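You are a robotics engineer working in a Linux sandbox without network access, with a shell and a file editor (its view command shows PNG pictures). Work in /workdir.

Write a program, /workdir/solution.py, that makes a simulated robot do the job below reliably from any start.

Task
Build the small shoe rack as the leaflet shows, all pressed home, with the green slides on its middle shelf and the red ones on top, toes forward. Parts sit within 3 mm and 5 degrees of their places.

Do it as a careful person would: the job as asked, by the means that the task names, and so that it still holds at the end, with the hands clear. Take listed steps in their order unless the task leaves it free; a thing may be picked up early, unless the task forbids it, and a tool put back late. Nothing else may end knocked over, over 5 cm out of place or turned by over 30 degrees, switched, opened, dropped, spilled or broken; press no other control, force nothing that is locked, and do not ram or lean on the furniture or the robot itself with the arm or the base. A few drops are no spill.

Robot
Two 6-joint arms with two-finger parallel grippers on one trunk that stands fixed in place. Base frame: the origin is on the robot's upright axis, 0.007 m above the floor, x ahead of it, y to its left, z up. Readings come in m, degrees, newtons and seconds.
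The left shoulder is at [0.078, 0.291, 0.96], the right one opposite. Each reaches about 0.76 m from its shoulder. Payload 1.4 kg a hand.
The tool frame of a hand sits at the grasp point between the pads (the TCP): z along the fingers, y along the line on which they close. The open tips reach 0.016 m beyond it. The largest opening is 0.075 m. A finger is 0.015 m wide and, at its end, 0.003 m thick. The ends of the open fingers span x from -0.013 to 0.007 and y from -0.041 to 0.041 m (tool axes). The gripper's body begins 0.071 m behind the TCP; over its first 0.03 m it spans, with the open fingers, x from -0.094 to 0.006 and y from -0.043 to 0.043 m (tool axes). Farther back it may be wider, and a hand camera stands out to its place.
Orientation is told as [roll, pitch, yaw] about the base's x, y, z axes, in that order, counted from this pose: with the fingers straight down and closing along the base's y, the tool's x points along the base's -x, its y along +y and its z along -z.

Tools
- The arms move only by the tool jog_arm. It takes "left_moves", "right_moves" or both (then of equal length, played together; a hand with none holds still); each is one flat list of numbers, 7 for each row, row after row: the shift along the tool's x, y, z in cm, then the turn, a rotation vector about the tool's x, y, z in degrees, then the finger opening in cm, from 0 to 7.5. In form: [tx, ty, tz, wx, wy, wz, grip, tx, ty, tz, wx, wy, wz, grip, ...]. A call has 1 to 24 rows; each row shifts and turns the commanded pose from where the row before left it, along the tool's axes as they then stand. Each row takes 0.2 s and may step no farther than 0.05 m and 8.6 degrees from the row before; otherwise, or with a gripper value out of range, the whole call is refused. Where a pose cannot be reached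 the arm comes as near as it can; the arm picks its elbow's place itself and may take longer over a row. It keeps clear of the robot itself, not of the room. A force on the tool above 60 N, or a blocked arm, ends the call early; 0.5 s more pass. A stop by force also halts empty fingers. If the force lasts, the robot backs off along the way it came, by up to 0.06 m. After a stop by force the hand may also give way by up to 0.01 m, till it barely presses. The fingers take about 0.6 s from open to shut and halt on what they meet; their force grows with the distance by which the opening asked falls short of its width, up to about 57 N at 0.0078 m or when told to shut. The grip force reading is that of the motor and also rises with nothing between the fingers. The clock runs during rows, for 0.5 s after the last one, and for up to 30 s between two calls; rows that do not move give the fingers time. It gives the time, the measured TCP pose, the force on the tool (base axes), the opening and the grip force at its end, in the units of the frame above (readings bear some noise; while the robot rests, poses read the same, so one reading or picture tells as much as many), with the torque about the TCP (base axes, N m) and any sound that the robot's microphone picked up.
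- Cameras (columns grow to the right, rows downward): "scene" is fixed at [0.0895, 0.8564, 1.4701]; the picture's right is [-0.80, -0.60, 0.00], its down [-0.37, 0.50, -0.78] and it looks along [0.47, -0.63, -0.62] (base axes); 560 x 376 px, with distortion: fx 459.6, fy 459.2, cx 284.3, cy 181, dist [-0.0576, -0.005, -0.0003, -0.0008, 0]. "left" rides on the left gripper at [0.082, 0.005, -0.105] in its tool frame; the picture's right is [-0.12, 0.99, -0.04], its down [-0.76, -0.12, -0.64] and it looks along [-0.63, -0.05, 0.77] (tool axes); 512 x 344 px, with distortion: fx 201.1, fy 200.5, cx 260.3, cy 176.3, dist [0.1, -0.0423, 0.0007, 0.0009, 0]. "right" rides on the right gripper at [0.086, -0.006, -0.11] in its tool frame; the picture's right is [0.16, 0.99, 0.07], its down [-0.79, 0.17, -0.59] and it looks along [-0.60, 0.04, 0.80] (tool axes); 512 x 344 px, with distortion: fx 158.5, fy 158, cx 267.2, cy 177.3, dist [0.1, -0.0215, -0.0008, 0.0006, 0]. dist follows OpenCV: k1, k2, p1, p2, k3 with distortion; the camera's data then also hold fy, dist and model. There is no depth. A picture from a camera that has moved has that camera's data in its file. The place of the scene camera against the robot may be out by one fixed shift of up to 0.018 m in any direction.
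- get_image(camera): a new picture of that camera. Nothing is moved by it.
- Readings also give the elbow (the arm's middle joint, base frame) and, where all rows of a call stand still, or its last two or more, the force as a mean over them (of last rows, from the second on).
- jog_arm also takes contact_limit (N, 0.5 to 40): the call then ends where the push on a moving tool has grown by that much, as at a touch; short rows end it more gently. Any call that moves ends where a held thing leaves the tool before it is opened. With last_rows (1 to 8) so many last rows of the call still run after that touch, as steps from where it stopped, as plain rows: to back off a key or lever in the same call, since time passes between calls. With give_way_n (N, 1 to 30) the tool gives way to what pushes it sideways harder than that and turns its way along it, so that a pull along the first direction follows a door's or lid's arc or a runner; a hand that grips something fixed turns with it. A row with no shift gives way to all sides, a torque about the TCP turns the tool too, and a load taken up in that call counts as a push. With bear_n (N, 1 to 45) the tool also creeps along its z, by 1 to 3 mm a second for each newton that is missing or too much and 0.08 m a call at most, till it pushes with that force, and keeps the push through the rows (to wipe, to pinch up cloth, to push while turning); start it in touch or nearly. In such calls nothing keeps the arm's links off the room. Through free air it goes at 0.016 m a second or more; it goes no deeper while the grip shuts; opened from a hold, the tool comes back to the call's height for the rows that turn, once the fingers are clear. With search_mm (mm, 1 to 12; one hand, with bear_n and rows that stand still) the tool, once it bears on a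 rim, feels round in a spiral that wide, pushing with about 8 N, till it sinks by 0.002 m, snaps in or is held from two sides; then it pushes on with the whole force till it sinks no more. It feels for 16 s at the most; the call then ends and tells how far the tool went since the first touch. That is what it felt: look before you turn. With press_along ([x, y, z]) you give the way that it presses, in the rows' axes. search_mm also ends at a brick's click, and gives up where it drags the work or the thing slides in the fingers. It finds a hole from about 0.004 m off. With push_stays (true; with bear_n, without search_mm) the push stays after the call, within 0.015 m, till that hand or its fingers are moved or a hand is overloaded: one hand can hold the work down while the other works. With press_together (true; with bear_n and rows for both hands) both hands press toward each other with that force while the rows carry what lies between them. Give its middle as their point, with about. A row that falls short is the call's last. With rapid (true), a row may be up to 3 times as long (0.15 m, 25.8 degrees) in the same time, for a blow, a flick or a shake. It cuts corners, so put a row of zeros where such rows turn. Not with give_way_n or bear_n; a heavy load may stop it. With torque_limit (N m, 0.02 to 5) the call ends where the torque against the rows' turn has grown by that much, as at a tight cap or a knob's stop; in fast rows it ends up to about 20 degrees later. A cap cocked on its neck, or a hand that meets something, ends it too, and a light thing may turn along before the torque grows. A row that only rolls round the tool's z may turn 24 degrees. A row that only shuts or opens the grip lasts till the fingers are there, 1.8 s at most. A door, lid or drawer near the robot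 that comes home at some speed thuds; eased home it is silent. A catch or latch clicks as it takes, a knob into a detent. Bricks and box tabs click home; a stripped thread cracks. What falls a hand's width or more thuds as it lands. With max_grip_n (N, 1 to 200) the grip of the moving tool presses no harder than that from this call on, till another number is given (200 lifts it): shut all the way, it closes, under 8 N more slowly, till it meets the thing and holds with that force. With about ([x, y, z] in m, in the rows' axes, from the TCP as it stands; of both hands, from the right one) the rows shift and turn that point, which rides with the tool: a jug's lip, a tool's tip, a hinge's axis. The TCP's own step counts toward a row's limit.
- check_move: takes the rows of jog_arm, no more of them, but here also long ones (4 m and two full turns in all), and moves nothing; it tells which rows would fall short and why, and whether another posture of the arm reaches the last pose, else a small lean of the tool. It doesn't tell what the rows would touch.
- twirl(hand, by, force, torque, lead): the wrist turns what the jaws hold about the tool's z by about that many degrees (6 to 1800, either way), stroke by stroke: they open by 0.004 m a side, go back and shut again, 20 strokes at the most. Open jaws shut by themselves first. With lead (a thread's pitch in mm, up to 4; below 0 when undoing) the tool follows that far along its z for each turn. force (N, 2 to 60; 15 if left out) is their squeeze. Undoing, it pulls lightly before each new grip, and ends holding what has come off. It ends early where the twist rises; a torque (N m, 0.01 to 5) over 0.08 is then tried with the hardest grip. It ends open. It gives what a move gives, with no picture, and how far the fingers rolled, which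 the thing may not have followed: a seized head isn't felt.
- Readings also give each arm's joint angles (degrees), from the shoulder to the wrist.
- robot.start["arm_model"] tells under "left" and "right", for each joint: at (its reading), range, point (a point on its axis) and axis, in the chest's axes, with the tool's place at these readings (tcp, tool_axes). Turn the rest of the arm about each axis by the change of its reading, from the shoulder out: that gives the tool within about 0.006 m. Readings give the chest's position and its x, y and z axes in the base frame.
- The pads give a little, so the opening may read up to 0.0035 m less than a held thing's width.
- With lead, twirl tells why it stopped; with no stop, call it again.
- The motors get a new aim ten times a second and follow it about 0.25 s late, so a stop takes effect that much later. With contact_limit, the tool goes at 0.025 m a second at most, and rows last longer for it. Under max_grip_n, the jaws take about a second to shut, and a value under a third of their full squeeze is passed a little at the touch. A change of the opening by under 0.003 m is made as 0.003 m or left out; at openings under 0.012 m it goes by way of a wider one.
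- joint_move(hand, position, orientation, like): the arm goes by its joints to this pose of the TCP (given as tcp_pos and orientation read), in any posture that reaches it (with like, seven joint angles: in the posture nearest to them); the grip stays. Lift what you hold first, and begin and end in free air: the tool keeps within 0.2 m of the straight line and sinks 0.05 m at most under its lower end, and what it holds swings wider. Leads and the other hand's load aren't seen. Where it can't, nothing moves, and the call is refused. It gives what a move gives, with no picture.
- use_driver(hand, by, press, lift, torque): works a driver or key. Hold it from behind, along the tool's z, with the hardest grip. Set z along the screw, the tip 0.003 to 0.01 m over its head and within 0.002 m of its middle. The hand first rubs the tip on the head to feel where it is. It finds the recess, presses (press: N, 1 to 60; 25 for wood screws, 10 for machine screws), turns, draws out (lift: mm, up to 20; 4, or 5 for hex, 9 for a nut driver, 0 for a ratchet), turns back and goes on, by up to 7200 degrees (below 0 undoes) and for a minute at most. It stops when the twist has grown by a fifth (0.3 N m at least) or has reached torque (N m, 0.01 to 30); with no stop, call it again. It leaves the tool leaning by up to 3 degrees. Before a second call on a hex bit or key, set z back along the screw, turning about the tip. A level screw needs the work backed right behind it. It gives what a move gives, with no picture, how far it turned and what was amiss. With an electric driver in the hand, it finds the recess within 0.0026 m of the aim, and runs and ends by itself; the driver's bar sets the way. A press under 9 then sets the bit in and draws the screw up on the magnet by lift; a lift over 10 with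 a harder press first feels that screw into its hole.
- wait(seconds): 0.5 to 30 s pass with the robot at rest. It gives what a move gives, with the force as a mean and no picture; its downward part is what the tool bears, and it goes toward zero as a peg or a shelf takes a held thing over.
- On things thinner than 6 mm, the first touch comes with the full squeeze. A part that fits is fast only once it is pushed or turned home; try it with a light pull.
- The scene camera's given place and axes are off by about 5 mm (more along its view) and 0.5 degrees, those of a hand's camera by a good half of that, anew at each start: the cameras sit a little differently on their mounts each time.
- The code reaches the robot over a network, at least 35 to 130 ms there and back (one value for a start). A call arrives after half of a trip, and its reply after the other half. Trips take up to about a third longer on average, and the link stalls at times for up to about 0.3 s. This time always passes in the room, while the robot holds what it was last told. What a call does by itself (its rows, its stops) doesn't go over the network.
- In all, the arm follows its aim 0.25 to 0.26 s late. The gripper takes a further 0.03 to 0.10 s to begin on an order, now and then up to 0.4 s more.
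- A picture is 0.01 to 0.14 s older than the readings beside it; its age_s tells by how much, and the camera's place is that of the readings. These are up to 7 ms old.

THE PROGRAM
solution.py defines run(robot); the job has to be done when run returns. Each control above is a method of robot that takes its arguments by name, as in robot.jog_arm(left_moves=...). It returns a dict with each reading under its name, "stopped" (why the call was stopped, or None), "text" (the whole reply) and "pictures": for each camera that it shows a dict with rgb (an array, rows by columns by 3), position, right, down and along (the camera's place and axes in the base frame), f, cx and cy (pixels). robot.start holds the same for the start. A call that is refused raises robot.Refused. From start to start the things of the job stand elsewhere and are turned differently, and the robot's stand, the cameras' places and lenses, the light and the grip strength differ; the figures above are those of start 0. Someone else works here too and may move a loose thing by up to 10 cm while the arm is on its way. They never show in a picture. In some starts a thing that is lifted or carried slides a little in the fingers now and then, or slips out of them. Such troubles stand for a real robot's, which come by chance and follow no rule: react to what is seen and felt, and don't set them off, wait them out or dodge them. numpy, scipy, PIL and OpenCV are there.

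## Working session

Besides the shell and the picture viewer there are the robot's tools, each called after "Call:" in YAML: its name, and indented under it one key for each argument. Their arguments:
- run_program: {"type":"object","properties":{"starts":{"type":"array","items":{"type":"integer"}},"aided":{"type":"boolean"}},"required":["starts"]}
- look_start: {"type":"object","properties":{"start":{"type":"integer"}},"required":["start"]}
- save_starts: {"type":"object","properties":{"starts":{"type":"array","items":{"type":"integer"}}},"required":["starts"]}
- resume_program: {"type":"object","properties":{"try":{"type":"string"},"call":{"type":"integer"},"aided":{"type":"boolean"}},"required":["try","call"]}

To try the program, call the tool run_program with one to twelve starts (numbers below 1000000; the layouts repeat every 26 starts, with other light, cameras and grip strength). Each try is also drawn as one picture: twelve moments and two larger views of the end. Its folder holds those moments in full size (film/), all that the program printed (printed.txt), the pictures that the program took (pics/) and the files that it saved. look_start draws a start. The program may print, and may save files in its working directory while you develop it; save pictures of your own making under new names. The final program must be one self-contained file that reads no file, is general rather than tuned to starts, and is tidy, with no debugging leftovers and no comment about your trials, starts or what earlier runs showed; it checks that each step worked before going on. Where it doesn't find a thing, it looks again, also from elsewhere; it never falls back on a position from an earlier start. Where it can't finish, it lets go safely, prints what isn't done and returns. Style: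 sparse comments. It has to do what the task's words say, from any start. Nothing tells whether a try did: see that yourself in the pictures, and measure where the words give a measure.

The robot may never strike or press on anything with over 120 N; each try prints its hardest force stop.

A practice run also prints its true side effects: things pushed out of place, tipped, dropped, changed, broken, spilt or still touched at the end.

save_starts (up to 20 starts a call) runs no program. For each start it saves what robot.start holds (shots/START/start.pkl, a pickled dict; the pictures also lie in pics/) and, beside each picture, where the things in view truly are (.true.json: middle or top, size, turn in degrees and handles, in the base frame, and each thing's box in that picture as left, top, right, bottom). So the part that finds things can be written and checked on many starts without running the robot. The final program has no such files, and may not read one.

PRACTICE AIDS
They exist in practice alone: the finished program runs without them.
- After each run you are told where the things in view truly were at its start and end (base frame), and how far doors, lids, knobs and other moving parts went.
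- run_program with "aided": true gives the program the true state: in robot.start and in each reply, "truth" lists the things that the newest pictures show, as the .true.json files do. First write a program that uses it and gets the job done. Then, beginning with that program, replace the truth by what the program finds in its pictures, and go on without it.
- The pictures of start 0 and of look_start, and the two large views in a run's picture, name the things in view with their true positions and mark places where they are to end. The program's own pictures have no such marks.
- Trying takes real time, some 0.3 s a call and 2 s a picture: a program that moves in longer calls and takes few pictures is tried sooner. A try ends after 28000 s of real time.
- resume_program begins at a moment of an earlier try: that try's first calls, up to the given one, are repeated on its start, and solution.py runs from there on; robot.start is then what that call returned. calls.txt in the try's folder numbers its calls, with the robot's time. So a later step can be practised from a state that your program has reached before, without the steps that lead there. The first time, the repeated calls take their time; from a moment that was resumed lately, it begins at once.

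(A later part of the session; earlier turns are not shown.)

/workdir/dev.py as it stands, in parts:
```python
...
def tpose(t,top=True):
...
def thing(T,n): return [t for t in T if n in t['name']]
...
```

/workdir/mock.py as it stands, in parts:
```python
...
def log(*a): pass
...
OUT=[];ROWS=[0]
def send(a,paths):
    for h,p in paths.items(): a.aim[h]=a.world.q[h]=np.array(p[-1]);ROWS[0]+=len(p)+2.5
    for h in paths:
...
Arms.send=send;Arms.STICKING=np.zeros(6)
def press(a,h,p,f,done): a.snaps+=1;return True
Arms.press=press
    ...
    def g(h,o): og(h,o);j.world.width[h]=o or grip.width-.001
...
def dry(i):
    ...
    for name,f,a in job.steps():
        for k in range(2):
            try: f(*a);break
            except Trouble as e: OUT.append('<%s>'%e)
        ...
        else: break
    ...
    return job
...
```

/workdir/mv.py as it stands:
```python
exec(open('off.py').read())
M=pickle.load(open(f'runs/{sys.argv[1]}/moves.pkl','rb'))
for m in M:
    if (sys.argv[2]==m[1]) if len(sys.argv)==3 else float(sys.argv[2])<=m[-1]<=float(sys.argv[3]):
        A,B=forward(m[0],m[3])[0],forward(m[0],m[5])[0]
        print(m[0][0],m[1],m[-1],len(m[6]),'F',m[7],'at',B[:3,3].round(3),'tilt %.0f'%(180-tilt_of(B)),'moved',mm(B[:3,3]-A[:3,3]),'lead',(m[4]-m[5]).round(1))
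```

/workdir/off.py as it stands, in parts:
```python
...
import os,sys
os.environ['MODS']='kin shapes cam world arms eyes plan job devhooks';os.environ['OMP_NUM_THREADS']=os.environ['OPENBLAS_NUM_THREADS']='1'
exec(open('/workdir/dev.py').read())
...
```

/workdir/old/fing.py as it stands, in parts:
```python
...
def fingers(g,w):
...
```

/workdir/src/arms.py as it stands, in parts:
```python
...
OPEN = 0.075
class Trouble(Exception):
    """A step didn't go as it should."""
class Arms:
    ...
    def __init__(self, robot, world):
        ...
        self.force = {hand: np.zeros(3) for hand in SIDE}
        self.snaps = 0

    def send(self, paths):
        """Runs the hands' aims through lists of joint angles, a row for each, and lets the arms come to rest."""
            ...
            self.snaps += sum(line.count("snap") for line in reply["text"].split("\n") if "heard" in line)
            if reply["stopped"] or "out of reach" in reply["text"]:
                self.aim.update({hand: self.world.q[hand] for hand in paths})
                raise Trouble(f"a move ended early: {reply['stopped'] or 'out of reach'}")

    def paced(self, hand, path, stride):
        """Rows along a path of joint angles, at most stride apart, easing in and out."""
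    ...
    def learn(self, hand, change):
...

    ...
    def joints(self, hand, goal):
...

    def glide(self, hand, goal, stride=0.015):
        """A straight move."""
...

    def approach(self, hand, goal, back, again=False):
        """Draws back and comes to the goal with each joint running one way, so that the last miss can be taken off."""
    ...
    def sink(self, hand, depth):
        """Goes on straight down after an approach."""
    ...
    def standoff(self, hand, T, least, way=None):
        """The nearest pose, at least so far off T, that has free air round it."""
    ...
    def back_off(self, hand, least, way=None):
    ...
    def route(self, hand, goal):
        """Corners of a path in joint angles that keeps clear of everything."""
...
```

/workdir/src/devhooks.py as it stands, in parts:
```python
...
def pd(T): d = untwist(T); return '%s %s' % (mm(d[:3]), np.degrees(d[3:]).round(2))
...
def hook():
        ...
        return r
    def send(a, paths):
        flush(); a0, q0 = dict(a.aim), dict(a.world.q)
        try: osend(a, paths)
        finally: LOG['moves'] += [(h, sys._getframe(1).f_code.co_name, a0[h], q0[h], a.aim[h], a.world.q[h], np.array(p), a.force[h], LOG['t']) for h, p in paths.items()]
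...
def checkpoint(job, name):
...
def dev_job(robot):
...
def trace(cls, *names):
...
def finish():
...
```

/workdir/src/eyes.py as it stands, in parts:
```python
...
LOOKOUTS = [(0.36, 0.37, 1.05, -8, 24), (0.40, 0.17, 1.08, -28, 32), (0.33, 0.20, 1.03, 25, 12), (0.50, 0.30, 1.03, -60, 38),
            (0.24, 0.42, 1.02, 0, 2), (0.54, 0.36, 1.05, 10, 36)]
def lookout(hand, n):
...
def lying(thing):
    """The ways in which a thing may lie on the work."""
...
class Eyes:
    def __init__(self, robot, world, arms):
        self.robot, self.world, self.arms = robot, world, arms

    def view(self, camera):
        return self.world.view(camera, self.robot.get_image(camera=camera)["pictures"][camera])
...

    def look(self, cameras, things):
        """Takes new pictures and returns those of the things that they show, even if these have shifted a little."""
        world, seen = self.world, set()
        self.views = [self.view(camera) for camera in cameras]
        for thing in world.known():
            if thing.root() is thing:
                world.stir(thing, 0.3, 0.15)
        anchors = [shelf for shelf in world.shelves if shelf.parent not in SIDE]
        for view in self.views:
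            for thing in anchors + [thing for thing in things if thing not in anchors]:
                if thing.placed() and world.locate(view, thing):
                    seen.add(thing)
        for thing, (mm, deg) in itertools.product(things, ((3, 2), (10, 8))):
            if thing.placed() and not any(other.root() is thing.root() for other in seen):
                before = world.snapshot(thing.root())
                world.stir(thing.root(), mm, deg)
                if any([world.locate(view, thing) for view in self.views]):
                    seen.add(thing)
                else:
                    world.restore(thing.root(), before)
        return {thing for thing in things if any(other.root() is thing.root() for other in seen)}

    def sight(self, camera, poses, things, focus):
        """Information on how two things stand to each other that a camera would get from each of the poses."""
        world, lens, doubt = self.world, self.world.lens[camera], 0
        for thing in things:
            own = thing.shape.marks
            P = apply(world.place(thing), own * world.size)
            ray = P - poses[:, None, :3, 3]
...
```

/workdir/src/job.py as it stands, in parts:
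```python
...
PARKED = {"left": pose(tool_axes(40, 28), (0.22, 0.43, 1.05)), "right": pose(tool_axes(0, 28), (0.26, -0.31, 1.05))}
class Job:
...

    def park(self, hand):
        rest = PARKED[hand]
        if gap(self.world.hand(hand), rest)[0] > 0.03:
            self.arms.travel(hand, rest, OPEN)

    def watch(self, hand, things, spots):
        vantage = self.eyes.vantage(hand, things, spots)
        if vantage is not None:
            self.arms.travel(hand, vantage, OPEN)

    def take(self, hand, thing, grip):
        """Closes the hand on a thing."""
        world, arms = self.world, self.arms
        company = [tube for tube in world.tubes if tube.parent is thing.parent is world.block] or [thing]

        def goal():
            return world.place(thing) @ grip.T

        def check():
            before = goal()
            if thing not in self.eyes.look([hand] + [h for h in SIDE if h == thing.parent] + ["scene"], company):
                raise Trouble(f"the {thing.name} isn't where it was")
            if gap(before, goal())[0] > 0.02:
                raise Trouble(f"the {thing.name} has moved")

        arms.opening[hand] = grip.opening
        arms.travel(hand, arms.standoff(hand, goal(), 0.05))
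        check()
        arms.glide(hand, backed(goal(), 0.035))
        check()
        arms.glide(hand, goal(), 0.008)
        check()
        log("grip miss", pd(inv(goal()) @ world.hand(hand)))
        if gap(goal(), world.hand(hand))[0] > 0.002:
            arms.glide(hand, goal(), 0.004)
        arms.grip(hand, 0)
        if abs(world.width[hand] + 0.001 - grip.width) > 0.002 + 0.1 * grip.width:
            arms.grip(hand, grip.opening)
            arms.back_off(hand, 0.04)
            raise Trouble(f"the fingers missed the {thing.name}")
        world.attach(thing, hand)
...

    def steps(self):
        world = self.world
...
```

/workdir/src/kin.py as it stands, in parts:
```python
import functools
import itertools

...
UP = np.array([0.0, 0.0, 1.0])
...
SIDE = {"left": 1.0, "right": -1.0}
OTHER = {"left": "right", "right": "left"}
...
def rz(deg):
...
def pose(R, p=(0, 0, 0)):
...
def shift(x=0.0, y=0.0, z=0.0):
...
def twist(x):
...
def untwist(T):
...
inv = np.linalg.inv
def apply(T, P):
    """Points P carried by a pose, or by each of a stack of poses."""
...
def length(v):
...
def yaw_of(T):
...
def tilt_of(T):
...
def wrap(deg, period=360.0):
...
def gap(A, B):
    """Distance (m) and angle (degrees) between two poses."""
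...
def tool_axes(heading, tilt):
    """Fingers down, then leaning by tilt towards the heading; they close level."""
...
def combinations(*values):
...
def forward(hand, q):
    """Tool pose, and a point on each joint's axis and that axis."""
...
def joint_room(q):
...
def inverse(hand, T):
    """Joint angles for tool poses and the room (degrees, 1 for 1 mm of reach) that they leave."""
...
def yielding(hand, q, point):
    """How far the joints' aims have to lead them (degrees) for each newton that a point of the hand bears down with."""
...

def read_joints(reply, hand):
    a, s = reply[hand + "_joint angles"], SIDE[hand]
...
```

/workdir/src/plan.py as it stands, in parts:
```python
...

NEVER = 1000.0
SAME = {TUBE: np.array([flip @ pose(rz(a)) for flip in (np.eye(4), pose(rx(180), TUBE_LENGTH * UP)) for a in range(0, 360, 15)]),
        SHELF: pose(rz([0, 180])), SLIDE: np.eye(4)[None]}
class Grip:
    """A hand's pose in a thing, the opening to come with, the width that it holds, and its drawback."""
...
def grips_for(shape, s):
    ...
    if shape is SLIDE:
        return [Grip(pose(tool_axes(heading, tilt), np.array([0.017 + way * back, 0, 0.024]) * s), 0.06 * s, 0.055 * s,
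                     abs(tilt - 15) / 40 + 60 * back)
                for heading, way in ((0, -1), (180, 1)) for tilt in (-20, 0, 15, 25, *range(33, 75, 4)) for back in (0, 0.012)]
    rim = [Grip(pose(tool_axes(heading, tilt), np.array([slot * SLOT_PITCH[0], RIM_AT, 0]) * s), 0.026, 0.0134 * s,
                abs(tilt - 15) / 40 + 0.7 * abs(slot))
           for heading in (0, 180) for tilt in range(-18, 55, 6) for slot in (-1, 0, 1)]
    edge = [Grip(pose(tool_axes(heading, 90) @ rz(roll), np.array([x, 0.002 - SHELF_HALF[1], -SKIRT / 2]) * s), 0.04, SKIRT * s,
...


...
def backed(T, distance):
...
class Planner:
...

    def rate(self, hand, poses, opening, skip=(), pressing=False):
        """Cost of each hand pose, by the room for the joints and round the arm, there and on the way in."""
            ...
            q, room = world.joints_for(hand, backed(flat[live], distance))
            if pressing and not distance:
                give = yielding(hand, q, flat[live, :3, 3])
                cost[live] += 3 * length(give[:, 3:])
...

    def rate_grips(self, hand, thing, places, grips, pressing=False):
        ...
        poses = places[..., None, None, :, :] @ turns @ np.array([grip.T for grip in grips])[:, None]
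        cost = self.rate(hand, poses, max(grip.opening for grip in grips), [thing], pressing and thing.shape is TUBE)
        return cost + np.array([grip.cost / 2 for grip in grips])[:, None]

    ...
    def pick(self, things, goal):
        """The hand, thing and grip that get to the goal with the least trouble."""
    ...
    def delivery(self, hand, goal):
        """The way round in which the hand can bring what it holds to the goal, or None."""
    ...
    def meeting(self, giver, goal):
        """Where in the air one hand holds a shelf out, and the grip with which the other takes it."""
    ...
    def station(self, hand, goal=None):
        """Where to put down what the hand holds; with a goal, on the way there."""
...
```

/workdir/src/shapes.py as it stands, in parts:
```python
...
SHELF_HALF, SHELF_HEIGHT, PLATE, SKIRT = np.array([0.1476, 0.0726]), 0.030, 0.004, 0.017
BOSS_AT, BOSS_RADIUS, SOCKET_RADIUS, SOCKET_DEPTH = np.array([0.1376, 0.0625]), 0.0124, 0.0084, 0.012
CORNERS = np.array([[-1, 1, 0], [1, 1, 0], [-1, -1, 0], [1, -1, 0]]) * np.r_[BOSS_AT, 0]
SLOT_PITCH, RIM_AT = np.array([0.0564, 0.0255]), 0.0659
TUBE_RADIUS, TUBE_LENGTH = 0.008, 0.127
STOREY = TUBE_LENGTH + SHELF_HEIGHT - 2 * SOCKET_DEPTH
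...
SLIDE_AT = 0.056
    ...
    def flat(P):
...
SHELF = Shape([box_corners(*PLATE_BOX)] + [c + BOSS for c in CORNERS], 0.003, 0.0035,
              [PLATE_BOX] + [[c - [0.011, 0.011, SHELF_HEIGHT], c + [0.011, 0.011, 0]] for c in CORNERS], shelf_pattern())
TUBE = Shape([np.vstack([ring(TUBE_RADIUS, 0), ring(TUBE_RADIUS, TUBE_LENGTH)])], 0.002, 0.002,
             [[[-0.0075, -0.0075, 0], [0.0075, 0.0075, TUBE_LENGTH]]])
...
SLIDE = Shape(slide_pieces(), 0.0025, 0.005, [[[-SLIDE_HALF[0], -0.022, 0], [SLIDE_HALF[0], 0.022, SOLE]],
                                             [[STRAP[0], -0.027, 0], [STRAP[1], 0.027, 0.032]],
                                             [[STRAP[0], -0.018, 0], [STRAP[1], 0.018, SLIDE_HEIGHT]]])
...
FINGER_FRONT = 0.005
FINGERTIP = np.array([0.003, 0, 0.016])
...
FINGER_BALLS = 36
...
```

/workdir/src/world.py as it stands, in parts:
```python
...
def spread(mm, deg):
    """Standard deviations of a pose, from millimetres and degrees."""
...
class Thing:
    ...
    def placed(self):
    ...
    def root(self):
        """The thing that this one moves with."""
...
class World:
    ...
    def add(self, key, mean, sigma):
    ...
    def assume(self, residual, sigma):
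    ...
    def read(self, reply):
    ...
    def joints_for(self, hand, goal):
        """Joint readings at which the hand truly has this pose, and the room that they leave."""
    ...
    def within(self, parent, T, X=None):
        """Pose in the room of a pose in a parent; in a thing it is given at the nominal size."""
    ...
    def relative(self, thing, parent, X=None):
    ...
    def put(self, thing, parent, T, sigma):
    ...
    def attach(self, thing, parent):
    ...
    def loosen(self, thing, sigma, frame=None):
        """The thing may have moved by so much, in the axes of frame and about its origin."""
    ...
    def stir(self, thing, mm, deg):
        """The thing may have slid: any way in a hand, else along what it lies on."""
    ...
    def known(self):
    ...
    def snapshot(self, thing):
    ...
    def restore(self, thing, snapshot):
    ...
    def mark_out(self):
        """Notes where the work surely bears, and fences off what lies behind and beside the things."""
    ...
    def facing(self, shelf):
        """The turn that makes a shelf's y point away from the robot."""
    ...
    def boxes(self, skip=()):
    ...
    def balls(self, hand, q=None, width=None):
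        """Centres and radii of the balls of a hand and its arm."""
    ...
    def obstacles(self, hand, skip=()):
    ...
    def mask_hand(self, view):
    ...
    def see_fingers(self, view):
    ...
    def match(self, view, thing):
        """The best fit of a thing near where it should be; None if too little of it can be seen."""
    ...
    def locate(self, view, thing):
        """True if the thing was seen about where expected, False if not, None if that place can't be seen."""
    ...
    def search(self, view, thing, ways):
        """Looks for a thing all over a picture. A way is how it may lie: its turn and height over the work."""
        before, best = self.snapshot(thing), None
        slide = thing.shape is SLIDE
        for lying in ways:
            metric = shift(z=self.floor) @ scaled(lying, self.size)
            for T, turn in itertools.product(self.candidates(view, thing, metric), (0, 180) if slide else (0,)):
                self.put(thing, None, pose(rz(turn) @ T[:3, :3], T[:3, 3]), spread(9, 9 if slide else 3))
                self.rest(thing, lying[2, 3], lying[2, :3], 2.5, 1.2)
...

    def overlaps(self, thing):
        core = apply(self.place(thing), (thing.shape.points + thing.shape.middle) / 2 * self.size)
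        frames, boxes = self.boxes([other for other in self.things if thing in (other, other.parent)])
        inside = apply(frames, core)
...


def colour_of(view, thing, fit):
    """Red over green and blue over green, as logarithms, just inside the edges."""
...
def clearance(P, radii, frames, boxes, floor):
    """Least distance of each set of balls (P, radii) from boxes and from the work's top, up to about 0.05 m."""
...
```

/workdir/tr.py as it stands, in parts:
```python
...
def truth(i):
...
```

Call:
resume_program:
  try: "018_start16"
  call: 169
  aided: true

```text
start 16: the program ran to its end; ended at 231 s after 20 calls; force stops 0; side effects: kr tube2 is still touched; picture: runs/022_start16/film.png
truly, at the start (base frame, m): small blue shelf middle [0.502, -0.034, 0.773], turned -99.0 degrees; small green slide middle [0.371, 0.358, 0.783], turned -164.0 degrees; small green slide middle [0.377, -0.418, 0.783], turned -160.0 degrees; small red slide middle [0.514, 0.371, 0.783], turned -170.0 degrees; small red slide middle [0.513, -0.41, 0.783], turned -175.0 degrees; small cream shelf middle [0.454, 0.208, 0.773], turned 177.0 degrees; small pink shelf middle [0.442, -0.291, 0.773], turned -177.0 degrees; short tube middle [0.338, -0.153, 0.824], turned 118.0 degrees; short tube middle [0.293, -0.147, 0.824], turned 150.0 degrees; short tube middle [0.347, -0.088, 0.824], turned 60.0 degrees; short tube middle [0.303, -0.082, 0.824], turned 57.0 degrees; short tube middle [0.356, -0.023, 0.824], turned 167.0 degrees; short tube middle [0.312, -0.016, 0.824], turned -151.0 degrees; short tube middle [0.366, 0.042, 0.824], turned -37.0 degrees; short tube middle [0.321, 0.049, 0.824], turned 80.0 degrees; tube block middle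 [0.33, -0.052, 0.771], turned 82.0 degrees
truly, at the end (base frame, m): small blue shelf middle [0.502, -0.034, 0.773], turned -99.0 degrees; small green slide middle [0.371, 0.358, 0.783], turned -164.0 degrees; small green slide middle [0.377, -0.418, 0.783], turned -160.0 degrees; small red slide middle [0.514, 0.371, 0.783], turned -170.0 degrees; small red slide middle [0.513, -0.41, 0.783], turned -175.0 degrees; small cream shelf middle [0.454, 0.208, 0.773], turned 177.0 degrees; small pink shelf middle [0.442, -0.291, 0.773], turned -177.0 degrees; short tube middle [0.58, 0.085, 0.836], turned 132.0 degrees; short tube middle [0.541, -0.171, 0.836], turned 90.0 degrees; short tube middle [0.424, -0.153, 0.836], turned 90.0 degrees; short tube middle [0.303, -0.081, 0.824], turned 57.0 degrees; short tube middle [0.357, -0.023, 0.824], turned 167.0 degrees; short tube middle [0.312, -0.016, 0.824], turned -151.0 degrees; short tube middle [0.463, 0.103, 0.836], turned -23.0 degrees; short tube middle [0.322, 0.049, 0.824], turned 80.0 degrees; tube block middle [0.33, -0.052, 0.771], turned 82.0 degrees
t 230 cpu 1 calls 196
```

```bash
cd /workdir && grep -v view runs/022_start16/log.txt | cut -c1-200; python mv.py 022_start16 0 999
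```

```text
[  229 #194] ROBOT None ['heard: snap']
r glide 209.1 1 F [ 0.7  0.6 -1.4] at [ 0.423 -0.155  0.88 ] tilt 10 moved [-0.8 -0.2  1.1] lead [ 0.  -0.2 -0.5  0.8  0.1 -0.1]
r grip 210.4 1 F [ 0.  -0.5 -0.5] at [ 0.423 -0.155  0.88 ] tilt 10 moved [0. 0. 0.] lead [ 0.  -0.2 -0.5  0.8  0.1 -0.1]
r glide 212.4 5 F [ 0.7  0.5 -1.3] at [ 0.42  -0.156  0.932] tilt 10 moved [-3.2 -1.5 51.7] lead [ 0.   0.1 -0.6  0.4  0.2 -0.1]
r grip 213.8 1 F [-0.6 -1.1 -1.1] at [ 0.421 -0.156  0.933] tilt 10 moved [ 0.6 -0.   1.7] lead [ 0.1 -0.1 -0.1 -0.   0.2 -0.1]
r glide 215.2 2 F [-1.5  0.1  0. ] at [ 0.424 -0.155  0.917] tilt 10 moved [  3.6   1.5 -16. ] lead [-0.   0.4 -0.1 -0.5  0.2 -0.2]
r glide 217.6 4 F [ 0.9  0.3 13. ] at [ 0.427 -0.153  0.911] tilt 10 moved [ 2.3  1.3 -6.2] lead [ 0.1  0.1  0.9 -1.   0.4 -0.4]
r press 219.3 1 F [-3.1 -1.   4.7] at [ 0.428 -0.153  0.911] tilt 10 moved [ 1.6 -0.   0.4] lead [ 0.1  0.1  0.4  0.   0.  -0. ]
r press 220.5 1 F [ 0.9  0.4 11.8] at [ 0.427 -0.154  0.911] tilt 10 moved [-0.7 -0.7 -0.6] lead [0.1 0.2 0.4 0.  0.  0. ]
r press 221.7 1 F [-1.3 -0.8 12.8] at [ 0.427 -0.154  0.91 ] tilt 10 moved [-0.5  0.1 -0.4] lead [0.1 0.4 0.4 0.  0.1 0.1]
r press 223.1 1 F [-0.1 -0.3 14.3] at [ 0.426 -0.154  0.91 ] tilt 10 moved [-0.9  0.  -0.3] lead [0.  0.8 0.4 0.  0.2 0.1]
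r press 224.3 1 F [-0.2 -0.2 21.6] at [ 0.425 -0.155  0.91 ] tilt 9 moved [-1.6 -1.5 -0.6] lead [ 0.2  1.2  0.2 -0.1  0.2  0.1]
r press 225.5 1 F [-0.7 -0.3 24.6] at [ 0.425 -0.155  0.909] tilt 9 moved [ 0.3  0.6 -0.9] lead [ 0.1  1.4  0.6 -0.1  0.1  0.2]
r press 226.7 1 F [-0.9  0.3 26.3] at [ 0.424 -0.154  0.907] tilt 9 moved [-0.4  0.7 -1.8] lead [-0.   1.4  1.  -0.3  0.1  0.1]
r press 227.9 1 F [-1.6  0.1 26.6] at [ 0.422 -0.155  0.904] tilt 8 moved [-2.8 -0.7 -3.4] lead [ 0.1  1.7  0.6 -0.3 -0.3  0.1]
r press 229.1 1 F [-0.4 -1.3 30.9] at [ 0.422 -0.156  0.902] tilt 8 moved [ 0.2 -0.7 -1.4] lead [ 0.2  1.8  0.9 -0.4 -0.4  0.2]
r press 230.5 2 F [-1.   0.4  3.2] at [ 0.426 -0.155  0.911] tilt 10 moved [4.  0.8 9. ] lead [ 0.2  0.1 -0.1 -0.2 -0.1  0.1]
```

```bash
cd /workdir && python mv.py 021_start0 press | tail -4; cat > t1.py <<'E'
exec(open('mock.py').read().split("OUT=[]")[0])
for i in range(26):
    T=truth(i);b=thing(T,'blue')[0];s=b['size'][0]/.3;B=tpose(b)
    C=apply(B,(CORNERS+[0,0,STOREY-.012+.127])*s);C=C[np.argsort(-C[:,0])[:2]];out=''
    for c in C:
        for name,off,tl in (('grip',None,range(0,91,3)),('g50',None,range(0,52,3)),('tip',FINGERTIP,range(0,91,3)),('root',np.array([.005,0,-.045]),[90])):
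            h,t=combinations(range(-150,151,3),tl)
            P=pose(tool_axes(h,t),c-.016*UP) if off is None else pose(tool_axes(h,t),c)@shift(*-off)
            best=(9,0,0)
            for hand in SIDE:
                q,room=inverse(hand,P);g=yielding(hand,q,np.tile(c,(len(q),1)));v=np.where((room>8)&(joint_room(q+38*g)>-5),length(g[:,3:]),9);k=v.argmin()
                best=min(best,(v[k],h[k],t[k]))
            out+=' %s %2.0f(%4d,%2d)'%(name,min(99,20/best[0]),*best[1:])
        out+=' |'
    print('%2d'%i,out)
E
python t1.py
```

```text
r press 326.5 2 F [-0.4  0.8 32.4] at [ 0.589 -0.048  0.897] tilt 40 moved [-1.2 -0.  -3.3] lead [ 0.   3.   1.4 16.6 -0.4  0.3]
r press 327.9 2 F [-0.4 -0.8 39.9] at [ 0.589 -0.049  0.894] tilt 39 moved [-0.4 -0.7 -2.3] lead [ 0.2  3.5  1.8 19.2 -0.8  0.4]
r press 329.2 2 F [-0.9 -0.6 46.2] at [ 0.588 -0.05   0.892] tilt 39 moved [-0.5 -0.7 -2.4] lead [ 0.2  4.1  2.2 21.9 -1.   0.6]
r press 330.0 8 F [-3.5 -1.9 12.1] at [ 0.597 -0.045  0.912] tilt 43 moved [ 9.  5. 20.] lead [0. 0. 0. 0. 0. 0.]
 0  grip 43( -39,90) g50 33(  12,45) tip 40( -36,90) root 45( -42,90) | grip 46(  18,36) g50 46(  18,36) tip 42(  51,90) root 47(  57,90) |
 1  grip 44( -81,90) g50  2(-150, 0) tip 40( -78,90) root 38(  42,90) | grip 46(  -6,36) g50 46(  -6,36) tip 42( -42,90) root 47( -48,90) |
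 2  grip 42(  45,90) g50 29(  -6,51) tip 39(  42,90) root 45(  48,90) | grip 43( -51,90) g50 34(  30,45) tip 41(  72,90) root 46(  78,90) |
 3  grip 43(  39,90) g50 29( -21,51) tip 42( -87,90) root 45(  42,90) | grip 50( -15,33) g50 50( -15,33) tip 42(  63,90) root 48( -63,90) |
 4  grip 43(  51,90) g50 29(  -6,51) tip 42( -75,90) root 46(  54,90) | grip 43(  81,90) g50 29(  27,51) tip 42( -45,90) root 45(  84,90) |
 5  grip 43( -87,90) g50 32( -42,48) tip 43(  39,90) root 45( -90,90) | grip 58( -12,30) g50 58( -12,30) tip 47(  -9,33) root 48( -57,90) |
 6  grip 99( -42,21) g50 99( -42,21) tip 67( -51,27) root 47(  45,90) | grip 99( -12,18) g50 99( -12,18) tip 98(   6,21) root 47(-114,90) |
 7  grip 43( -51,90) g50 34(  -3,45) tip 43(  75,90) root 48(  81,90) | grip 46(   0,36) g50 46(   0,36) tip 43( -27,90) root 46(  42,90) |
 8  grip 44( -84,90) g50 40(  -6,39) tip 41(  39,90) root 46(  45,90) | grip 99(  12,18) g50 99(  12,18) tip 79(  -6,24) root 46( -45,90) |
 9  grip 45( -39,36) g50 45( -39,36) tip 43( -78,90) root 47( -84,90) | grip 99(  36,21) g50 99(  36,21) tip 66(  48,27) root 48( -45,90) |
10  grip 43( -33,90) g50 41(  54,39) tip 42(  27,90) root 47(  96,90) | grip 99( -30,21) g50 99( -30,21) tip 66( -36,27) root 47( -72,90) |
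11  grip 67(   0,27) g50 67(   0,27) tip 53( -30,30) root 47( -84,90) | grip 72(  51,27) g50 72(  51,27) tip 55(  42,30) root 46(  84,90) |
12  grip 43(  75,90) g50 39(  18,39) tip 40(  72,90) root 47( -54,90) | grip 52( -51,33) g50 52( -51,33) tip 43( -48,36) root 46( -87,90) |
13  grip 43( -81,90) g50 32( -39,48) tip 40( -78,90) root 45( -84,90) | grip 51(  -6,33) g50 51(  -6,33) tip 42(  36,36) root 46(  81,90) |
14  grip 44(  90,90) g50 30(   9,51) tip 42( -36,90) root 47( -42,90) | grip 41(  57,90) g50 41( -27,39) tip 42(  57,90) root 47(  63,90) |
15  grip 52(  24,33) g50 52(  24,33) tip 45(   3,33) root 47(  63,90) | grip 44(  36,90) g50 33( -42,45) tip 42(  93,90) root 47(  99,90) |
16  grip 42( -84,90) g50 41( -45,39) tip 42( -27,90) root 47( -90,90) | grip 82(  -3,24) g50 82(  -3,24) tip 61(   9,27) root 48( -51,90) |
17  grip 99(  -9,18) g50 99(  -9,18) tip 79( -24,24) root 47( -63,90) | grip 58( -12,30) g50 58( -12,30) tip 47( -15,33) root 47( -30,90) |
18  grip 53(  18,33) g50 53(  18,33) tip 43( -36,36) root 47( -78,90) | grip 50(  42,33) g50 50(  42,33) tip 43( -36,90) root 47(  90,90) |
19  grip 43( -36,90) g50 31(  45,48) tip 42( -93,90) root 47(  96,90) | grip 99( -33,21) g50 99( -33,21) tip 78( -21,24) root 48( -63,90) |
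20  grip 43(  63,90) g50 34(  15,45) tip 41(  60,90) root 46(  66,90) | grip 44(  90,90) g50  2(-150, 0) tip 41(  87,90) root 39(  84,90) |
21  grip 43( -93,90) g50 43( -39,36) tip 43(  30,90) root 47(  36,90) | grip 99(  -3,12) g50 99(  -3,12) tip 99(  21,18) root 47(  60,90) |
22  grip 49( -15,33) g50 49( -15,33) tip 41( -87,90) root 47(  39,90) | grip 99( -21,15) g50 99( -21,15) tip 99( -27,21) root 48(  66,90) |
23  grip 43( -72,90) g50 36(   6,42) tip 42(  51,90) root 47(  57,90) | grip 42( -39,90) g50 36(   9,42) tip 42(  84,90) root 48( -45,90) |
24  grip 70( -33,27) g50 70( -33,27) tip 53(   9,30) root 48( -72,90) | grip 49(  42,33) g50 49(  42,33) tip 42(  90,90) root 47( -36,90) |
25  grip 42(  54,90) g50 40(   9,39) tip 39(  51,90) root 48(  60,90) | grip 44(  12,36) g50 44(  12,36) tip 41( -96,90) root 46(-102,90) |
```

```bash
cd /workdir && cp -r src old/src3 && cat > ed.py <<'E'
import re
def sub(f,a,b):
    f='/workdir/src/%s.py'%f;s=open(f).read();assert s.count(a)==1,(f,a,s.count(a));open(f,'w').write(s.replace(a,b))
def setdef(f,name,text):
    """Replaces a function or method (text '' removes it)."""
    f='/workdir/src/%s.py'%f;s=open(f).read()
    m=list(re.finditer(r'^(|    )def %s\(.*\n(?:\1 .*\n|\n(?=\n*\1 ))*'%name,s,re.M));assert len(m)==1,(name,len(m));m=m[0]
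    text=text.lstrip('\n');open(f,'w').write(s[:m.start()]+text+(s[m.end():] if text else s[m.end():].lstrip('\n')))
E
python - <<'E'
from ed import *
sub('kin','import functools\n','import contextlib\nimport functools\n')
setdef('kin','read_joints','')
s=open('src/kin.py').read().rstrip('\n')+'\n';open('src/kin.py','w').write(s)
setdef('arms','press','''
    def press(self, hand, point, most):
        """Bears straight down on a point, harder and harder till something snaps or a joint's aim leads it by most."""
        q = self.world.q[hand]
        per_newton, trim = yielding(hand, q, point), np.zeros(6)
        for force in (8, 16, 23, 29, 34, 39, 44):
            lead = trim + force * per_newton
            share = min(most / np.abs(lead).max(), 1)
            if self.snaps or joint_room(q + share * lead) < 0:
                break
            self.send({hand: self.paced(hand, [q + share * lead], 0.012)}, pressing=True)
            sunk = forward(hand, q)[0][2, 3] - forward(hand, self.world.q[hand])[0][2, 3]
            if share < 1 or self.stopped or sunk > 0.014 + 0.0006 * force:
                break
            trim[3:] += 0.7 * (q - self.world.q[hand])[3:]
        self.send({hand: self.paced(hand, [q], 0.025)}, pressing=True)
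        if self.stopped:
            self.send({hand: self.paced(hand, [q], 0.025)})
''')
sub('arms','def send(self, paths):','def send(self, paths, pressing=False):')
sub('arms','''            if reply["stopped"] or "out of reach" in reply["text"]:
                self.aim.update({hand: self.world.q[hand] for hand in paths})
                raise Trouble(f"a move ended early: {reply['stopped'] or 'out of reach'}")
''','''            self.stopped = reply["stopped"] or ("out of reach" if "out of reach" in reply["text"] else None)
            if self.stopped:
                self.aim.update({hand: self.world.q[hand] for hand in paths})
                if pressing:
                    return
                raise Trouble(f"a move ended early: {self.stopped}")
''')
sub('arms','self.snaps = 0\n','self.snaps, self.stopped = 0, None\n')
setdef('arms','travel','''
    def travel(self, hand, goal, check=None):
        """Goes by a clear way. With a check, it does so in legs and ends, telling False, where the check fails."""
        corners = np.array(self.route(hand, self.joints(hand, goal)))
        change = corners[-1] - corners[-2]
        corners[-1] += self.lead(hand, change)
        rows = self.paced(hand, corners[1:], 0.01)
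        for leg in np.array_split(rows, 1 + len(rows) // 24 if check else 1):
            self.send({hand: self.paced(hand, leg, 0.035 if check else 0.045)})
            if check and not check():
                return False
        self.learn(hand, change)
        return True
''')
sub('devhooks','def send(a, paths):','def send(a, paths, **k):')
sub('devhooks','osend(a, paths)','osend(a, paths, **k)')

sub('world','''if thing in (other, other.parent)])''','''if thing in (other, other.parent, other.root())])''')
sub('world','''        before, best = self.snapshot(thing), None
        slide = thing.shape is SLIDE
''','''        before, best = self.snapshot(thing), None
        slide, was = thing.shape is SLIDE, yaw_of(self.place(thing)) if thing.placed() else 0
''')
sub('world','''(0, 180) if slide else (0,)):
''','''(0, 180)):
                if not slide and not -90 <= wrap(yaw_of(T) + turn - was) < 90:
                    continue
''')

setdef('eyes','survey','''
    def tour(self):
        """Pictures of all cameras, with the free hands at one lookout after another."""
        world, arms = self.world, self.arms
        for n in range(len(LOOKOUTS)):
            for hand in SIDE:
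                q = world.joints_for(hand, lookout(hand, n))[0]
                if not world.held(hand) and arms.room(hand, q, world.obstacles(hand), OPEN) > 0.04:
                    arms.opening[hand] = OPEN
                    with contextlib.suppress(Trouble):
                        arms.travel(hand, lookout(hand, n))
            yield [self.view(camera) for camera in ("scene", *SIDE)]

    def survey(self):
        """Finds all things and, from the shelves' patterns, the errors of arms and cameras."""
        world = self.world
        colours = {camera: {} for camera in world.lens}

        def scan(view):
            for shelf in set(world.shelves) & self.scan(view):
                colours[view.camera][shelf] = np.median(colour_of(view, shelf, shelf.fit), 0)

        for hand in SIDE:
            world.see_fingers(world.lens[hand])
            world.mask_hand(world.lens[hand])
        scan(world.lens["scene"])
        for n, views in enumerate(self.tour()):
            for view in views:
                scan(view)
            compared = [seen for seen in colours.values() if len(seen) == 3]
            if n >= 2 and compared and len(world.known()) == len(world.things) and all(colours[hand] for hand in SIDE):
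                break
        else:
            missing = {thing.name for thing in world.things if not thing.placed()}
            raise Trouble("not found: " + (", ".join(missing) or "a clear view of the shelves"))
        tone = {shelf: sum(seen[shelf] for seen in compared) for shelf in world.shelves}
        blue = min(tone, key=lambda shelf: tone[shelf] @ [1, -1])
        world.shelves = [blue] + sorted(set(tone) - {blue}, key=lambda shelf: tone[shelf] @ [1, 0.5])
        for shelf, colour in zip(world.shelves, ("blue", "cream", "pink")):
            shelf.name, shelf.colour = colour + " shelf", colour
        world.mark_out()

    def review(self):
        """Looks round till every thing has been seen again, where it was or elsewhere."""
        world, seen = self.world, set()
        for thing in world.known():
            if thing.root() is thing:
                world.stir(thing, 3, 2)
        for views in self.tour():
            for view in views:
                seen |= {thing.root() for thing in self.scan(view, seen)}
            if all(thing.root() in seen or thing.done or thing.parent in SIDE for thing in world.things):
                return
''')
setdef('eyes','scan','''
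    def scan(self, view, sure=()):
        """The things that a picture shows; those that aren't where they were are looked for all over it."""
        world, seen = self.world, set()
        fits = {shelf: shelf.placed() and world.match(view, shelf) for shelf in world.shelves}
        for shelf in sorted((s for s in fits if fits[s]), key=lambda s: -fits[s].count * fits[s].share ** 4):
            if world.locate(view, shelf):
                seen.add(shelf)
                self.gauged.add(view.camera)
        if view.camera not in self.gauged and any(shelf.placed() for shelf in world.shelves):
            return seen
        for thing in world.things:
            if thing in seen or thing.shape is TUBE and isinstance(thing.parent, Thing):
                continue
            found = world.locate(view, thing) if thing.placed() else False
            if found is False and thing.root() is thing and thing.parent not in SIDE and not thing.done and thing not in sure:
                found = world.search(view, thing, lying(thing))
            if found:
                seen.add(thing)
        return seen
''')
sub('eyes','''self.robot, self.world, self.arms = robot, world, arms
''','''self.robot, self.world, self.arms = robot, world, arms
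        self.gauged = {"scene"}
''')
setdef('eyes','look','''
    def look(self, cameras, things):
        """Takes new pictures and returns those of the things that they show, even if these have shifted a little."""
        world, seen = self.world, set()
        views = [self.view(camera) for camera in cameras]
        for thing in world.known():
            if thing.root() is thing:
                world.stir(thing, 0.3, 0.15)
        anchors = [shelf for shelf in world.shelves if shelf.parent not in SIDE]
        for view in views:
            for thing in anchors + [thing for thing in things if thing not in anchors]:
                if thing.placed() and world.locate(view, thing):
                    seen.add(thing.root())
        for thing, (mm, deg) in itertools.product(things, ((3, 2), (8, 8), (10, 20))):
            if thing.placed() and thing.root() not in seen and (deg < 10 or thing.parent in SIDE):
                before = world.snapshot(thing.root())
                world.stir(thing.root(), mm, deg)
                if any([world.locate(view, thing) for view in views]):
                    seen.add(thing.root())
                else:
                    world.restore(thing.root(), before)
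        return {thing for thing in things if thing.root() in seen}

    def confirm(self, cameras, things):
        missing = set(things) - self.look(cameras, things)
        if missing:
            raise Trouble(f"the {missing.pop().name} isn't seen where it should be")
''')

setdef('plan','push','''
    def push(self, thing, point):
        """The hand, its pose and the spot of its shut fingers with which it best bears down on a point of a thing."""
        ways = [(FINGERTIP, range(0, 88 if thing.shape is SHELF else 43, 3))]
        ways += [(np.array([FINGER_FRONT, 0, z]), [90]) for z in (-0.04, -0.025, -0.01) if thing.shape is TUBE]
        options = []
        for hand, (spot, tilts) in itertools.product(SIDE, ways):
            poses = pose(tool_axes(*combinations(range(-120, 121, 3), tilts)), point) @ shift(*-spot)
            cost = self.rate(hand, shift(z=0.006) @ poses, 0, bearing_on=spot)
            options.append((cost.min(), hand, poses[cost.argmin()], spot))
        best = min(options, key=lambda option: option[0])
        if best[0] >= NEVER:
            raise Trouble(f"no hand can press the {thing.name}")
        return best[1:]

    def opening(self, hand, thing, grip):
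        """The widest opening at which the fingers keep off the things around."""
        world = self.world
        q = world.joints_for(hand, world.place(thing) @ grip.T)[0]
        for opening in np.linspace(grip.opening, grip.width + NARROW, 6):
            centres, radii = world.balls(hand, q, opening)
            if clearance(centres[:FINGER_BALLS], radii[:FINGER_BALLS], *world.boxes([thing]), 0) > 0.002:
                break
        return opening
''')
sub('plan','NEVER = 1000.0\n','NEVER, NARROW = 1000.0, 0.005\n')
sub('plan','def rate(self, hand, poses, opening, skip=(), pressing=False):','def rate(self, hand, poses, opening, skip=(), bearing_on=None):')
sub('plan','''            if pressing and not distance:
                give = yielding(hand, q, flat[live, :3, 3])''','''            if bearing_on is not None and not distance:
                give = yielding(hand, q, apply(flat[live], bearing_on[None])[:, 0])''')
sub('plan','''        cost = self.rate(hand, poses, max(grip.opening for grip in grips), [thing], pressing and thing.shape is TUBE)''',
'''        bearing_on = np.zeros(3) if pressing and thing.shape is TUBE else None
        cost = self.rate(hand, poses, max(grip.width for grip in grips) + NARROW, [thing], bearing_on)''')
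sub('plan','0.06 * s, 0.055 * s,','OPEN, 0.055 * s,')
sub('plan','''    rim = [Grip(pose(tool_axes(heading, tilt), np.array([slot * SLOT_PITCH[0], RIM_AT, 0]) * s), 0.026, 0.0134 * s,
                abs(tilt - 15) / 40 + 0.7 * abs(slot))
           for heading in (0, 180) for tilt in range(-18, 55, 6) for slot in (-1, 0, 1)]''','''    rim = [Grip(pose(tool_axes(heading, tilt), (0, RIM_AT * s, 0)), 0.026, 0.0134 * s, abs(tilt - 15) / 40)
           for heading in (0, 180) for tilt in range(-18, 55, 3)]''')

s=open('src/job.py').read()
s=s[:s.index('    def park(')]+'''    def park(self, hand):
        if gap(self.world.hand(hand), PARKED[hand])[0] > 0.03:
            self.arms.opening[hand] = OPEN
            self.arms.travel(hand, PARKED[hand])

    def watch(self, hand, things, spots):
        vantage = self.eyes.vantage(hand, things, spots)
        if vantage is not None:
            self.arms.opening[hand] = OPEN
            self.arms.travel(hand, vantage)

    def take(self, hand, thing, grip):
        """Closes the hand on a thing."""
        world, arms = self.world, self.arms
        company = [tube for tube in world.tubes if tube.parent is thing.parent is world.block] or [thing]
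        cameras = [hand] + [other for other in SIDE if other == thing.parent] + ["scene"]
        planned = world.place(thing) @ grip.T

        def goal():
            return world.place(thing) @ grip.T

        arms.opening[hand] = grip.opening
        arms.travel(hand, arms.standoff(hand, planned, 0.05))
        for distance, stride in ((0.035, 0.015), (0, 0.008)):
            self.eyes.confirm(cameras, company)
            if gap(planned, goal())[0] > 0.02:
                raise Trouble(f"the {thing.name} has moved")
            arms.opening[hand] = self.planner.opening(hand, thing, grip)
            arms.glide(hand, backed(goal(), distance), stride)
        self.eyes.look(cameras, company)
        log("grip miss", pd(inv(goal()) @ world.hand(hand)))
        if gap(goal(), world.hand(hand))[0] > 0.002:
            arms.glide(hand, goal(), 0.004)
        arms.grip(hand, 0)
        log("width", world.width[hand], grip.width)
        if abs(world.width[hand] + 0.001 - grip.width) > 0.002 + 0.1 * grip.width:
            raise Trouble(f"the fingers missed the {thing.name}")
        world.attach(thing, hand)
        world.loosen(thing, spread([0.5, 2, 0.5], [2, 0.5, 2]), world.hand(hand))
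        world.assume(lambda X: untwist(world.relative(thing, hand, X) @ grip.T)[:, 1::2], spread(0.4, 0.7)[1::2])

    def fetch(self, hand, thing, grip):
        self.park(OTHER[hand])
        self.take(hand, thing, grip)
        self.arms.back_off(hand, 0.04, UP)

    def carrying(self, hand, place):
        """The hand's pose at which what it holds has this place."""
        return place @ inv(self.world.relative(self.world.held(hand), hand))

    def carry(self, hand, place, height):
        """Takes what the hand holds to some height over a place; ends early, telling False, if it slides in the fingers."""
        world, thing = self.world, self.world.held(hand)
        held = world.relative(thing, hand)

        def steady():
            self.eyes.look([hand, "scene"] if thing.shape is SHELF else [hand], [thing])
            log("slip", pd(world.relative(thing, hand) @ inv(held)))
            far, turn = gap(inv(held), inv(world.relative(thing, hand)))
            return far < 0.008 and turn < 5

        return self.arms.travel(hand, self.arms.standoff(hand, self.carrying(hand, place), height, UP), steady)

    def release(self, hand, parent=None):
        world, thing = self.world, self.world.held(hand)
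        if thing:
            world.attach(thing, parent)
            world.loosen(thing, spread(1.5, 1.5))
        self.arms.grip(hand, min(world.width[hand] + 0.015, OPEN))
        self.arms.back_off(hand, 0.04)

    def hand_over(self, giver, goal):
        thing = self.world.held(giver)
        place, grip = self.planner.meeting(giver, goal)
        if self.carry(giver, place, 0):
            self.take(OTHER[giver], thing, grip)
            self.release(giver)

    def put_down(self, hand, goal=None):
        place = self.planner.station(hand, goal)
        if self.carry(hand, place, 0.03):
            self.arms.glide(hand, self.carrying(hand, place), 0.01)
            self.release(hand)

    def bring(self, things, parent, T):
        """Brings one of the things over pose T in the parent; tells the hand and the pose for the way round it is held."""
        world, planner = self.world, self.planner
        for _ in range(12):
            goal = world.within(parent, T)
            hand = next((hand for hand in SIDE if world.held(hand)), None)
            if hand is None:
                self.fetch(*planner.pick(things, goal))
                continue
            self.park(OTHER[hand])
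            way = planner.delivery(hand, goal)
            if way is None:
                (self.hand_over if things[0].shape is SHELF else self.put_down)(hand, goal)
            elif self.carry(hand, world.within(parent, T @ way), 0.035):
                return hand, T @ way
        raise Trouble(f"no grip suits the {things[0].name}")

    def lower(self, hand, parent, T, spots, depth, play):
        """Sets what the hand holds down at pose T, where its spots go in by depth if they are no farther off than play."""
        world, arms, thing = self.world, self.arms, self.world.held(hand)
        depth, spots = depth * world.size, spots * world.size

        def goal(height):
            return self.carrying(hand, shift(z=depth + height) @ world.within(parent, T))

        def look():
            self.eyes.look([hand, OTHER[hand]], [parent, thing])
            miss = apply(world.place(thing), spots) - apply(world.within(parent, T), spots)
            log("seen", *mm(miss - depth * UP), arms.force[hand])
            return length(miss[:, :2]).max(), miss[:, 2] - depth

        self.watch(OTHER[hand], [parent, thing], apply(world.within(parent, T), spots) + (depth + 0.01) * UP)
        self.eyes.confirm([hand, OTHER[hand], "scene"], [parent, thing])
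        arms.glide(hand, goal(0.014))
        for attempt in range(12):
            arms.approach(hand, goal(0.003 if attempt else 0.006), 0.008 * UP, attempt > 0)
            aside, heights = look()
            for _ in range(2):
                if aside < play + 0.0001 * attempt and heights.max() > -0.002:
                    log("sink")
                    arms.sink(hand, heights.mean() + 0.001 + depth / 3)
                    aside, heights = look()
                    if not depth and heights.mean() < 0.001:
                        break
            if depth and heights.max() < -0.002:
                arms.sink(hand, heights.mean() + depth)
                return
            if not depth and heights.mean() < 0.0015 and aside < play + 0.0004 + 0.0001 * attempt:
                return
        raise Trouble(f"the {thing.name} didn't get to its place")

    def push(self, thing, spot):
        """Presses a part home with the shut fingers."""
        world, arms = self.world, self.arms
        hand, T, contact = self.planner.push(thing, apply(world.place(thing), spot * world.size))
        log("push", hand, 180 - tilt_of(T), contact)
        T = inv(world.place(thing)) @ T
        self.park(OTHER[hand])
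        arms.opening[hand] = 0
        arms.travel(hand, arms.standoff(hand, world.place(thing) @ T, 0.03, UP))
        self.eyes.confirm([hand, "scene"], [thing])
        arms.glide(hand, shift(z=0.014) @ world.place(thing) @ T)
        for again in (False, True):
            arms.approach(hand, shift(z=0.005) @ world.place(thing) @ T, 0.008 * UP, again)
            self.eyes.look([hand], [thing])
        log("push miss", pd(inv(shift(z=0.005) @ world.place(thing) @ T) @ world.hand(hand)))
        arms.sink(hand, (world.hand(hand) - world.place(thing) @ T)[2, 3])
        arms.press(hand, apply(world.hand(hand), contact), 24)
        world.stir(thing.root(), 1.5, 0.5)
        arms.back_off(hand, 0.03, UP)

    def fit(self, things, parent, home, spots, top):
        """Puts one of the things into its sockets at pose home and presses it on its top till it snaps in."""
        world, arms = self.world, self.arms
        thing = next((thing for thing in things if thing.parent is parent), None)
        if thing is None:
            hand, T = self.bring(things, parent, home)
            thing = world.held(hand)
            self.lower(hand, parent, T, apply(inv(T) @ home, spots), SOCKET_DEPTH, 0.0008)
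            if thing.shape is TUBE:
                arms.press(hand, world.hand(hand)[:3, 3], 19)
                world.stir(parent.root(), 1.5, 0.5)
            world.put(thing, parent, home, spread([0.3, 0.3, 1.5], 0.3 if arms.snaps else 1))
            self.release(hand)
        if not arms.snaps:
            self.push(thing, top)
        if not arms.snaps:
            raise Trouble(f"the {thing.name} didn't snap in")
        world.put(thing, parent, home, spread(0.3, 0.15))
        thing.done = True

    def set_tube(self, shelf, corner):
        tubes = [tube for tube in self.world.tubes if not tube.done]
        self.fit(tubes, shelf, shift(*corner - SOCKET_DEPTH * UP), np.zeros((1, 3)), TUBE_LENGTH * UP)

    def set_shelf(self, shelf, below):
        self.fit([shelf], below, self.world.facing(below) @ shift(z=STOREY), CORNERS - SHELF_HEIGHT * UP, MIDDLE_RIB)

    def set_slide(self, colour, shelf, side):
        world = self.world
        slides = [slide for slide in world.slides if slide.colour == colour and not slide.done]
        home = world.facing(shelf) @ pose(rz(-90), (side * SLIDE_AT, 0, 0))
        hand = self.bring([slide for slide in slides if slide.parent is shelf] or slides, shelf, home)[0]
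        slide = world.held(hand)
        self.lower(hand, shelf, home, np.array([[-0.03, 0, 0], [0.03, 0, 0]]), 0, 0.0011)
        self.release(hand, shelf)
        self.eyes.confirm([hand, OTHER[hand], "scene"], [shelf, slide])
        off = untwist(inv(home) @ world.relative(slide, shelf))
        log("slide off", pd(twist(off)))
        if length(off[:2]) > 0.002 or length(off[3:]) > np.radians(3.5):
            raise Trouble(f"the {slide.name} lies off its place")
        slide.done = True

'''+s[s.index('    def steps('):]+'''
    def recover(self):
        """Frees the hands and finds out how things stand."""
        world, arms = self.world, self.arms
        for hand in SIDE:
            thing = world.held(hand)
            if thing and world.width[hand] < 0.003:
                thing.parent = thing.T = None
            with contextlib.suppress(Trouble):
                if world.held(hand) or arms.opening[hand]:
                    arms.back_off(hand, 0, UP if thing else None)
                else:
                    self.release(hand)
        self.eyes.review()

    def attempt(self, step, *arguments):
        self.arms.snaps = 0
        for _ in range(7):
            try:
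                return step(*arguments)
            except Trouble:
                log("TROUBLE", sys.exc_info()[1])
                self.recover()
        step(*arguments)

    def let_go(self):
        for hand in SIDE:
            for _ in range(3):
                with contextlib.suppress(Trouble):
                    if self.world.held(hand):
                        self.put_down(hand)
            with contextlib.suppress(Trouble):
                if not self.world.held(hand):
                    self.park(hand)


def run(robot):
    job, left = Job(robot), ["the whole rack"]
    try:
        job.eyes.survey()
        steps = list(job.steps())
        for n, (_, step, arguments) in enumerate(steps):
            left = [name for name, _, _ in steps[n:]]
            job.attempt(step, *arguments)
    except Trouble as trouble:
        print(f"Stopped because {trouble}. Not done: {', '.join(left)}.")
    finally:
        job.let_go()
'''
open('src/job.py','w').write(s)
sub('shapes','TUBE_RADIUS, TUBE_LENGTH =','MIDDLE_RIB = np.array([0, -SLOT_PITCH[1] / 2, 0])\nTUBE_RADIUS, TUBE_LENGTH =')
E
cat > x1.py <<'E'
FIRST, LAST = 0, 14
def run(robot):
    trace(Job, 'take', 'watch', 'release', 'hand_over', 'put_down', 'recover')
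    olower = Job.lower
    def lower(j, *a):
        checkpoint(j, 's%d' % n); return olower(j, *a)
    Job.lower = lower; n = -1
    try:
        job = dev_job(robot)
        for n, (name, f, a) in list(enumerate(job.steps()))[FIRST:LAST]:
            checkpoint(job, n); log('STEP', n, name); job.attempt(f, *a)
        checkpoint(job, LAST); job.let_go(); print('DONE')
    except Exception as e: log(traceback.format_exc()); print('FAILED at', n, repr(e))
    print([l.split('TROUBLE')[1].strip()[:50] for l in open('log.txt') if 'TROUBLE' in l][:8])
    finish()
E
python - <<'E'
s=open('/workdir/mock.py').read()
s=s.replace("def send(a,paths):","def send(a,paths,**k):").replace("def press(a,h,p,f,done): a.snaps+=1;return True","def press(a,h,p,m):\n    a.snaps+=1;f=19/np.abs(yielding(h,a.world.q[h],p)).max()\n    if f<36: OUT.append('(%dN)'%f)")
s=s.replace("        for k in range(2):\n","        job.arms.snaps=0\n        for k in range(2):\n")
open('/workdir/mock.py','w').write(s)
E
(python mock.py 0 2 4 6 8 10 12 14 16 18 20 22 24 > /tmp/m0 2>&1 & python mock.py 1 3 5 7 9 11 13 15 17 19 21 23 25 > /tmp/m1 2>&1; wait; sort -n /tmp/m0 /tmp/m1)
```

```text
                                    ~~~^^^
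                                    ~~~^^^
                     ^^
                     ^^
              ~~~~~~~~~~^^^^^^^^^^^^^^^^^^^^^^
              ~~~~~~~~~~^^^^^^^^^^^^^^^^^^^^^^
         ~^^^^
         ~^^^^
         ~~~~~^^^^^^^^^^^^^^^^
         ~~~~~^^^^^^^^^^^^^^^^
    for i in map(int,sys.argv[1:]): dry(i)
    for i in map(int,sys.argv[1:]): dry(i)
    hand, T = self.bring(things, parent, home)
    hand, T = self.bring(things, parent, home)
    log("grip miss", pd(inv(goal()) @ world.hand(hand)))
    log("grip miss", pd(inv(goal()) @ world.hand(hand)))
    self.fetch(*planner.pick(things, goal))
    self.fetch(*planner.pick(things, goal))
    self.fit(tubes, shelf, shift(*corner - SOCKET_DEPTH * UP), np.zeros((1, 3)), TUBE_LENGTH * UP)
    self.fit(tubes, shelf, shift(*corner - SOCKET_DEPTH * UP), np.zeros((1, 3)), TUBE_LENGTH * UP)
    self.take(hand, thing, grip)
    self.take(hand, thing, grip)
    try: f(*a);break
    try: f(*a);break
    try: otake(j,hand,th,grip)
    try: otake(j,hand,th,grip)
    ~~~~~~~~^^^^^^^^^^^^^^^^^^^^^^^^^^^^^^^^^^^^^^^^^^^^^^^^^^^^^^^^^^^^^^^^^^^^^^^^^^^^^^^^^^^^^^
    ~~~~~~~~^^^^^^^^^^^^^^^^^^^^^^^^^^^^^^^^^^^^^^^^^^^^^^^^^^^^^^^^^^^^^^^^^^^^^^^^^^^^^^^^^^^^^^
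    ~~~~~~~~~^^^^^^^^^^^^^^^^^^^
    ~~~~~~~~~^^^^^^^^^^^^^^^^^^^
    ~~~~~~~~~~^^^^^^^^^^^^^^^^^^^^^^^^^^^^^
    ~~~~~~~~~~^^^^^^^^^^^^^^^^^^^^^^^^^^^^^
  File "/workdir/mock.py", line 41, in take
  File "/workdir/mock.py", line 41, in take
  File "/workdir/mock.py", line 50, in dry
  File "/workdir/mock.py", line 50, in dry
  File "/workdir/mock.py", line 58, in <module>
  File "/workdir/mock.py", line 58, in <module>
  File "src/job.py", line 106, in bring
  File "src/job.py", line 106, in bring
  File "src/job.py", line 175, in fit
  File "src/job.py", line 175, in fit
  File "src/job.py", line 192, in set_tube
  File "src/job.py", line 192, in set_tube
  File "src/job.py", line 45, in take
  File "src/job.py", line 45, in take
  File "src/job.py", line 58, in fetch
  File "src/job.py", line 58, in fetch
NameError: name 'pd' is not defined. Did you mean: 'id'?
NameError: name 'pd' is not defined. Did you mean: 'id'?
Traceback (most recent call last):
Traceback (most recent call last):
```

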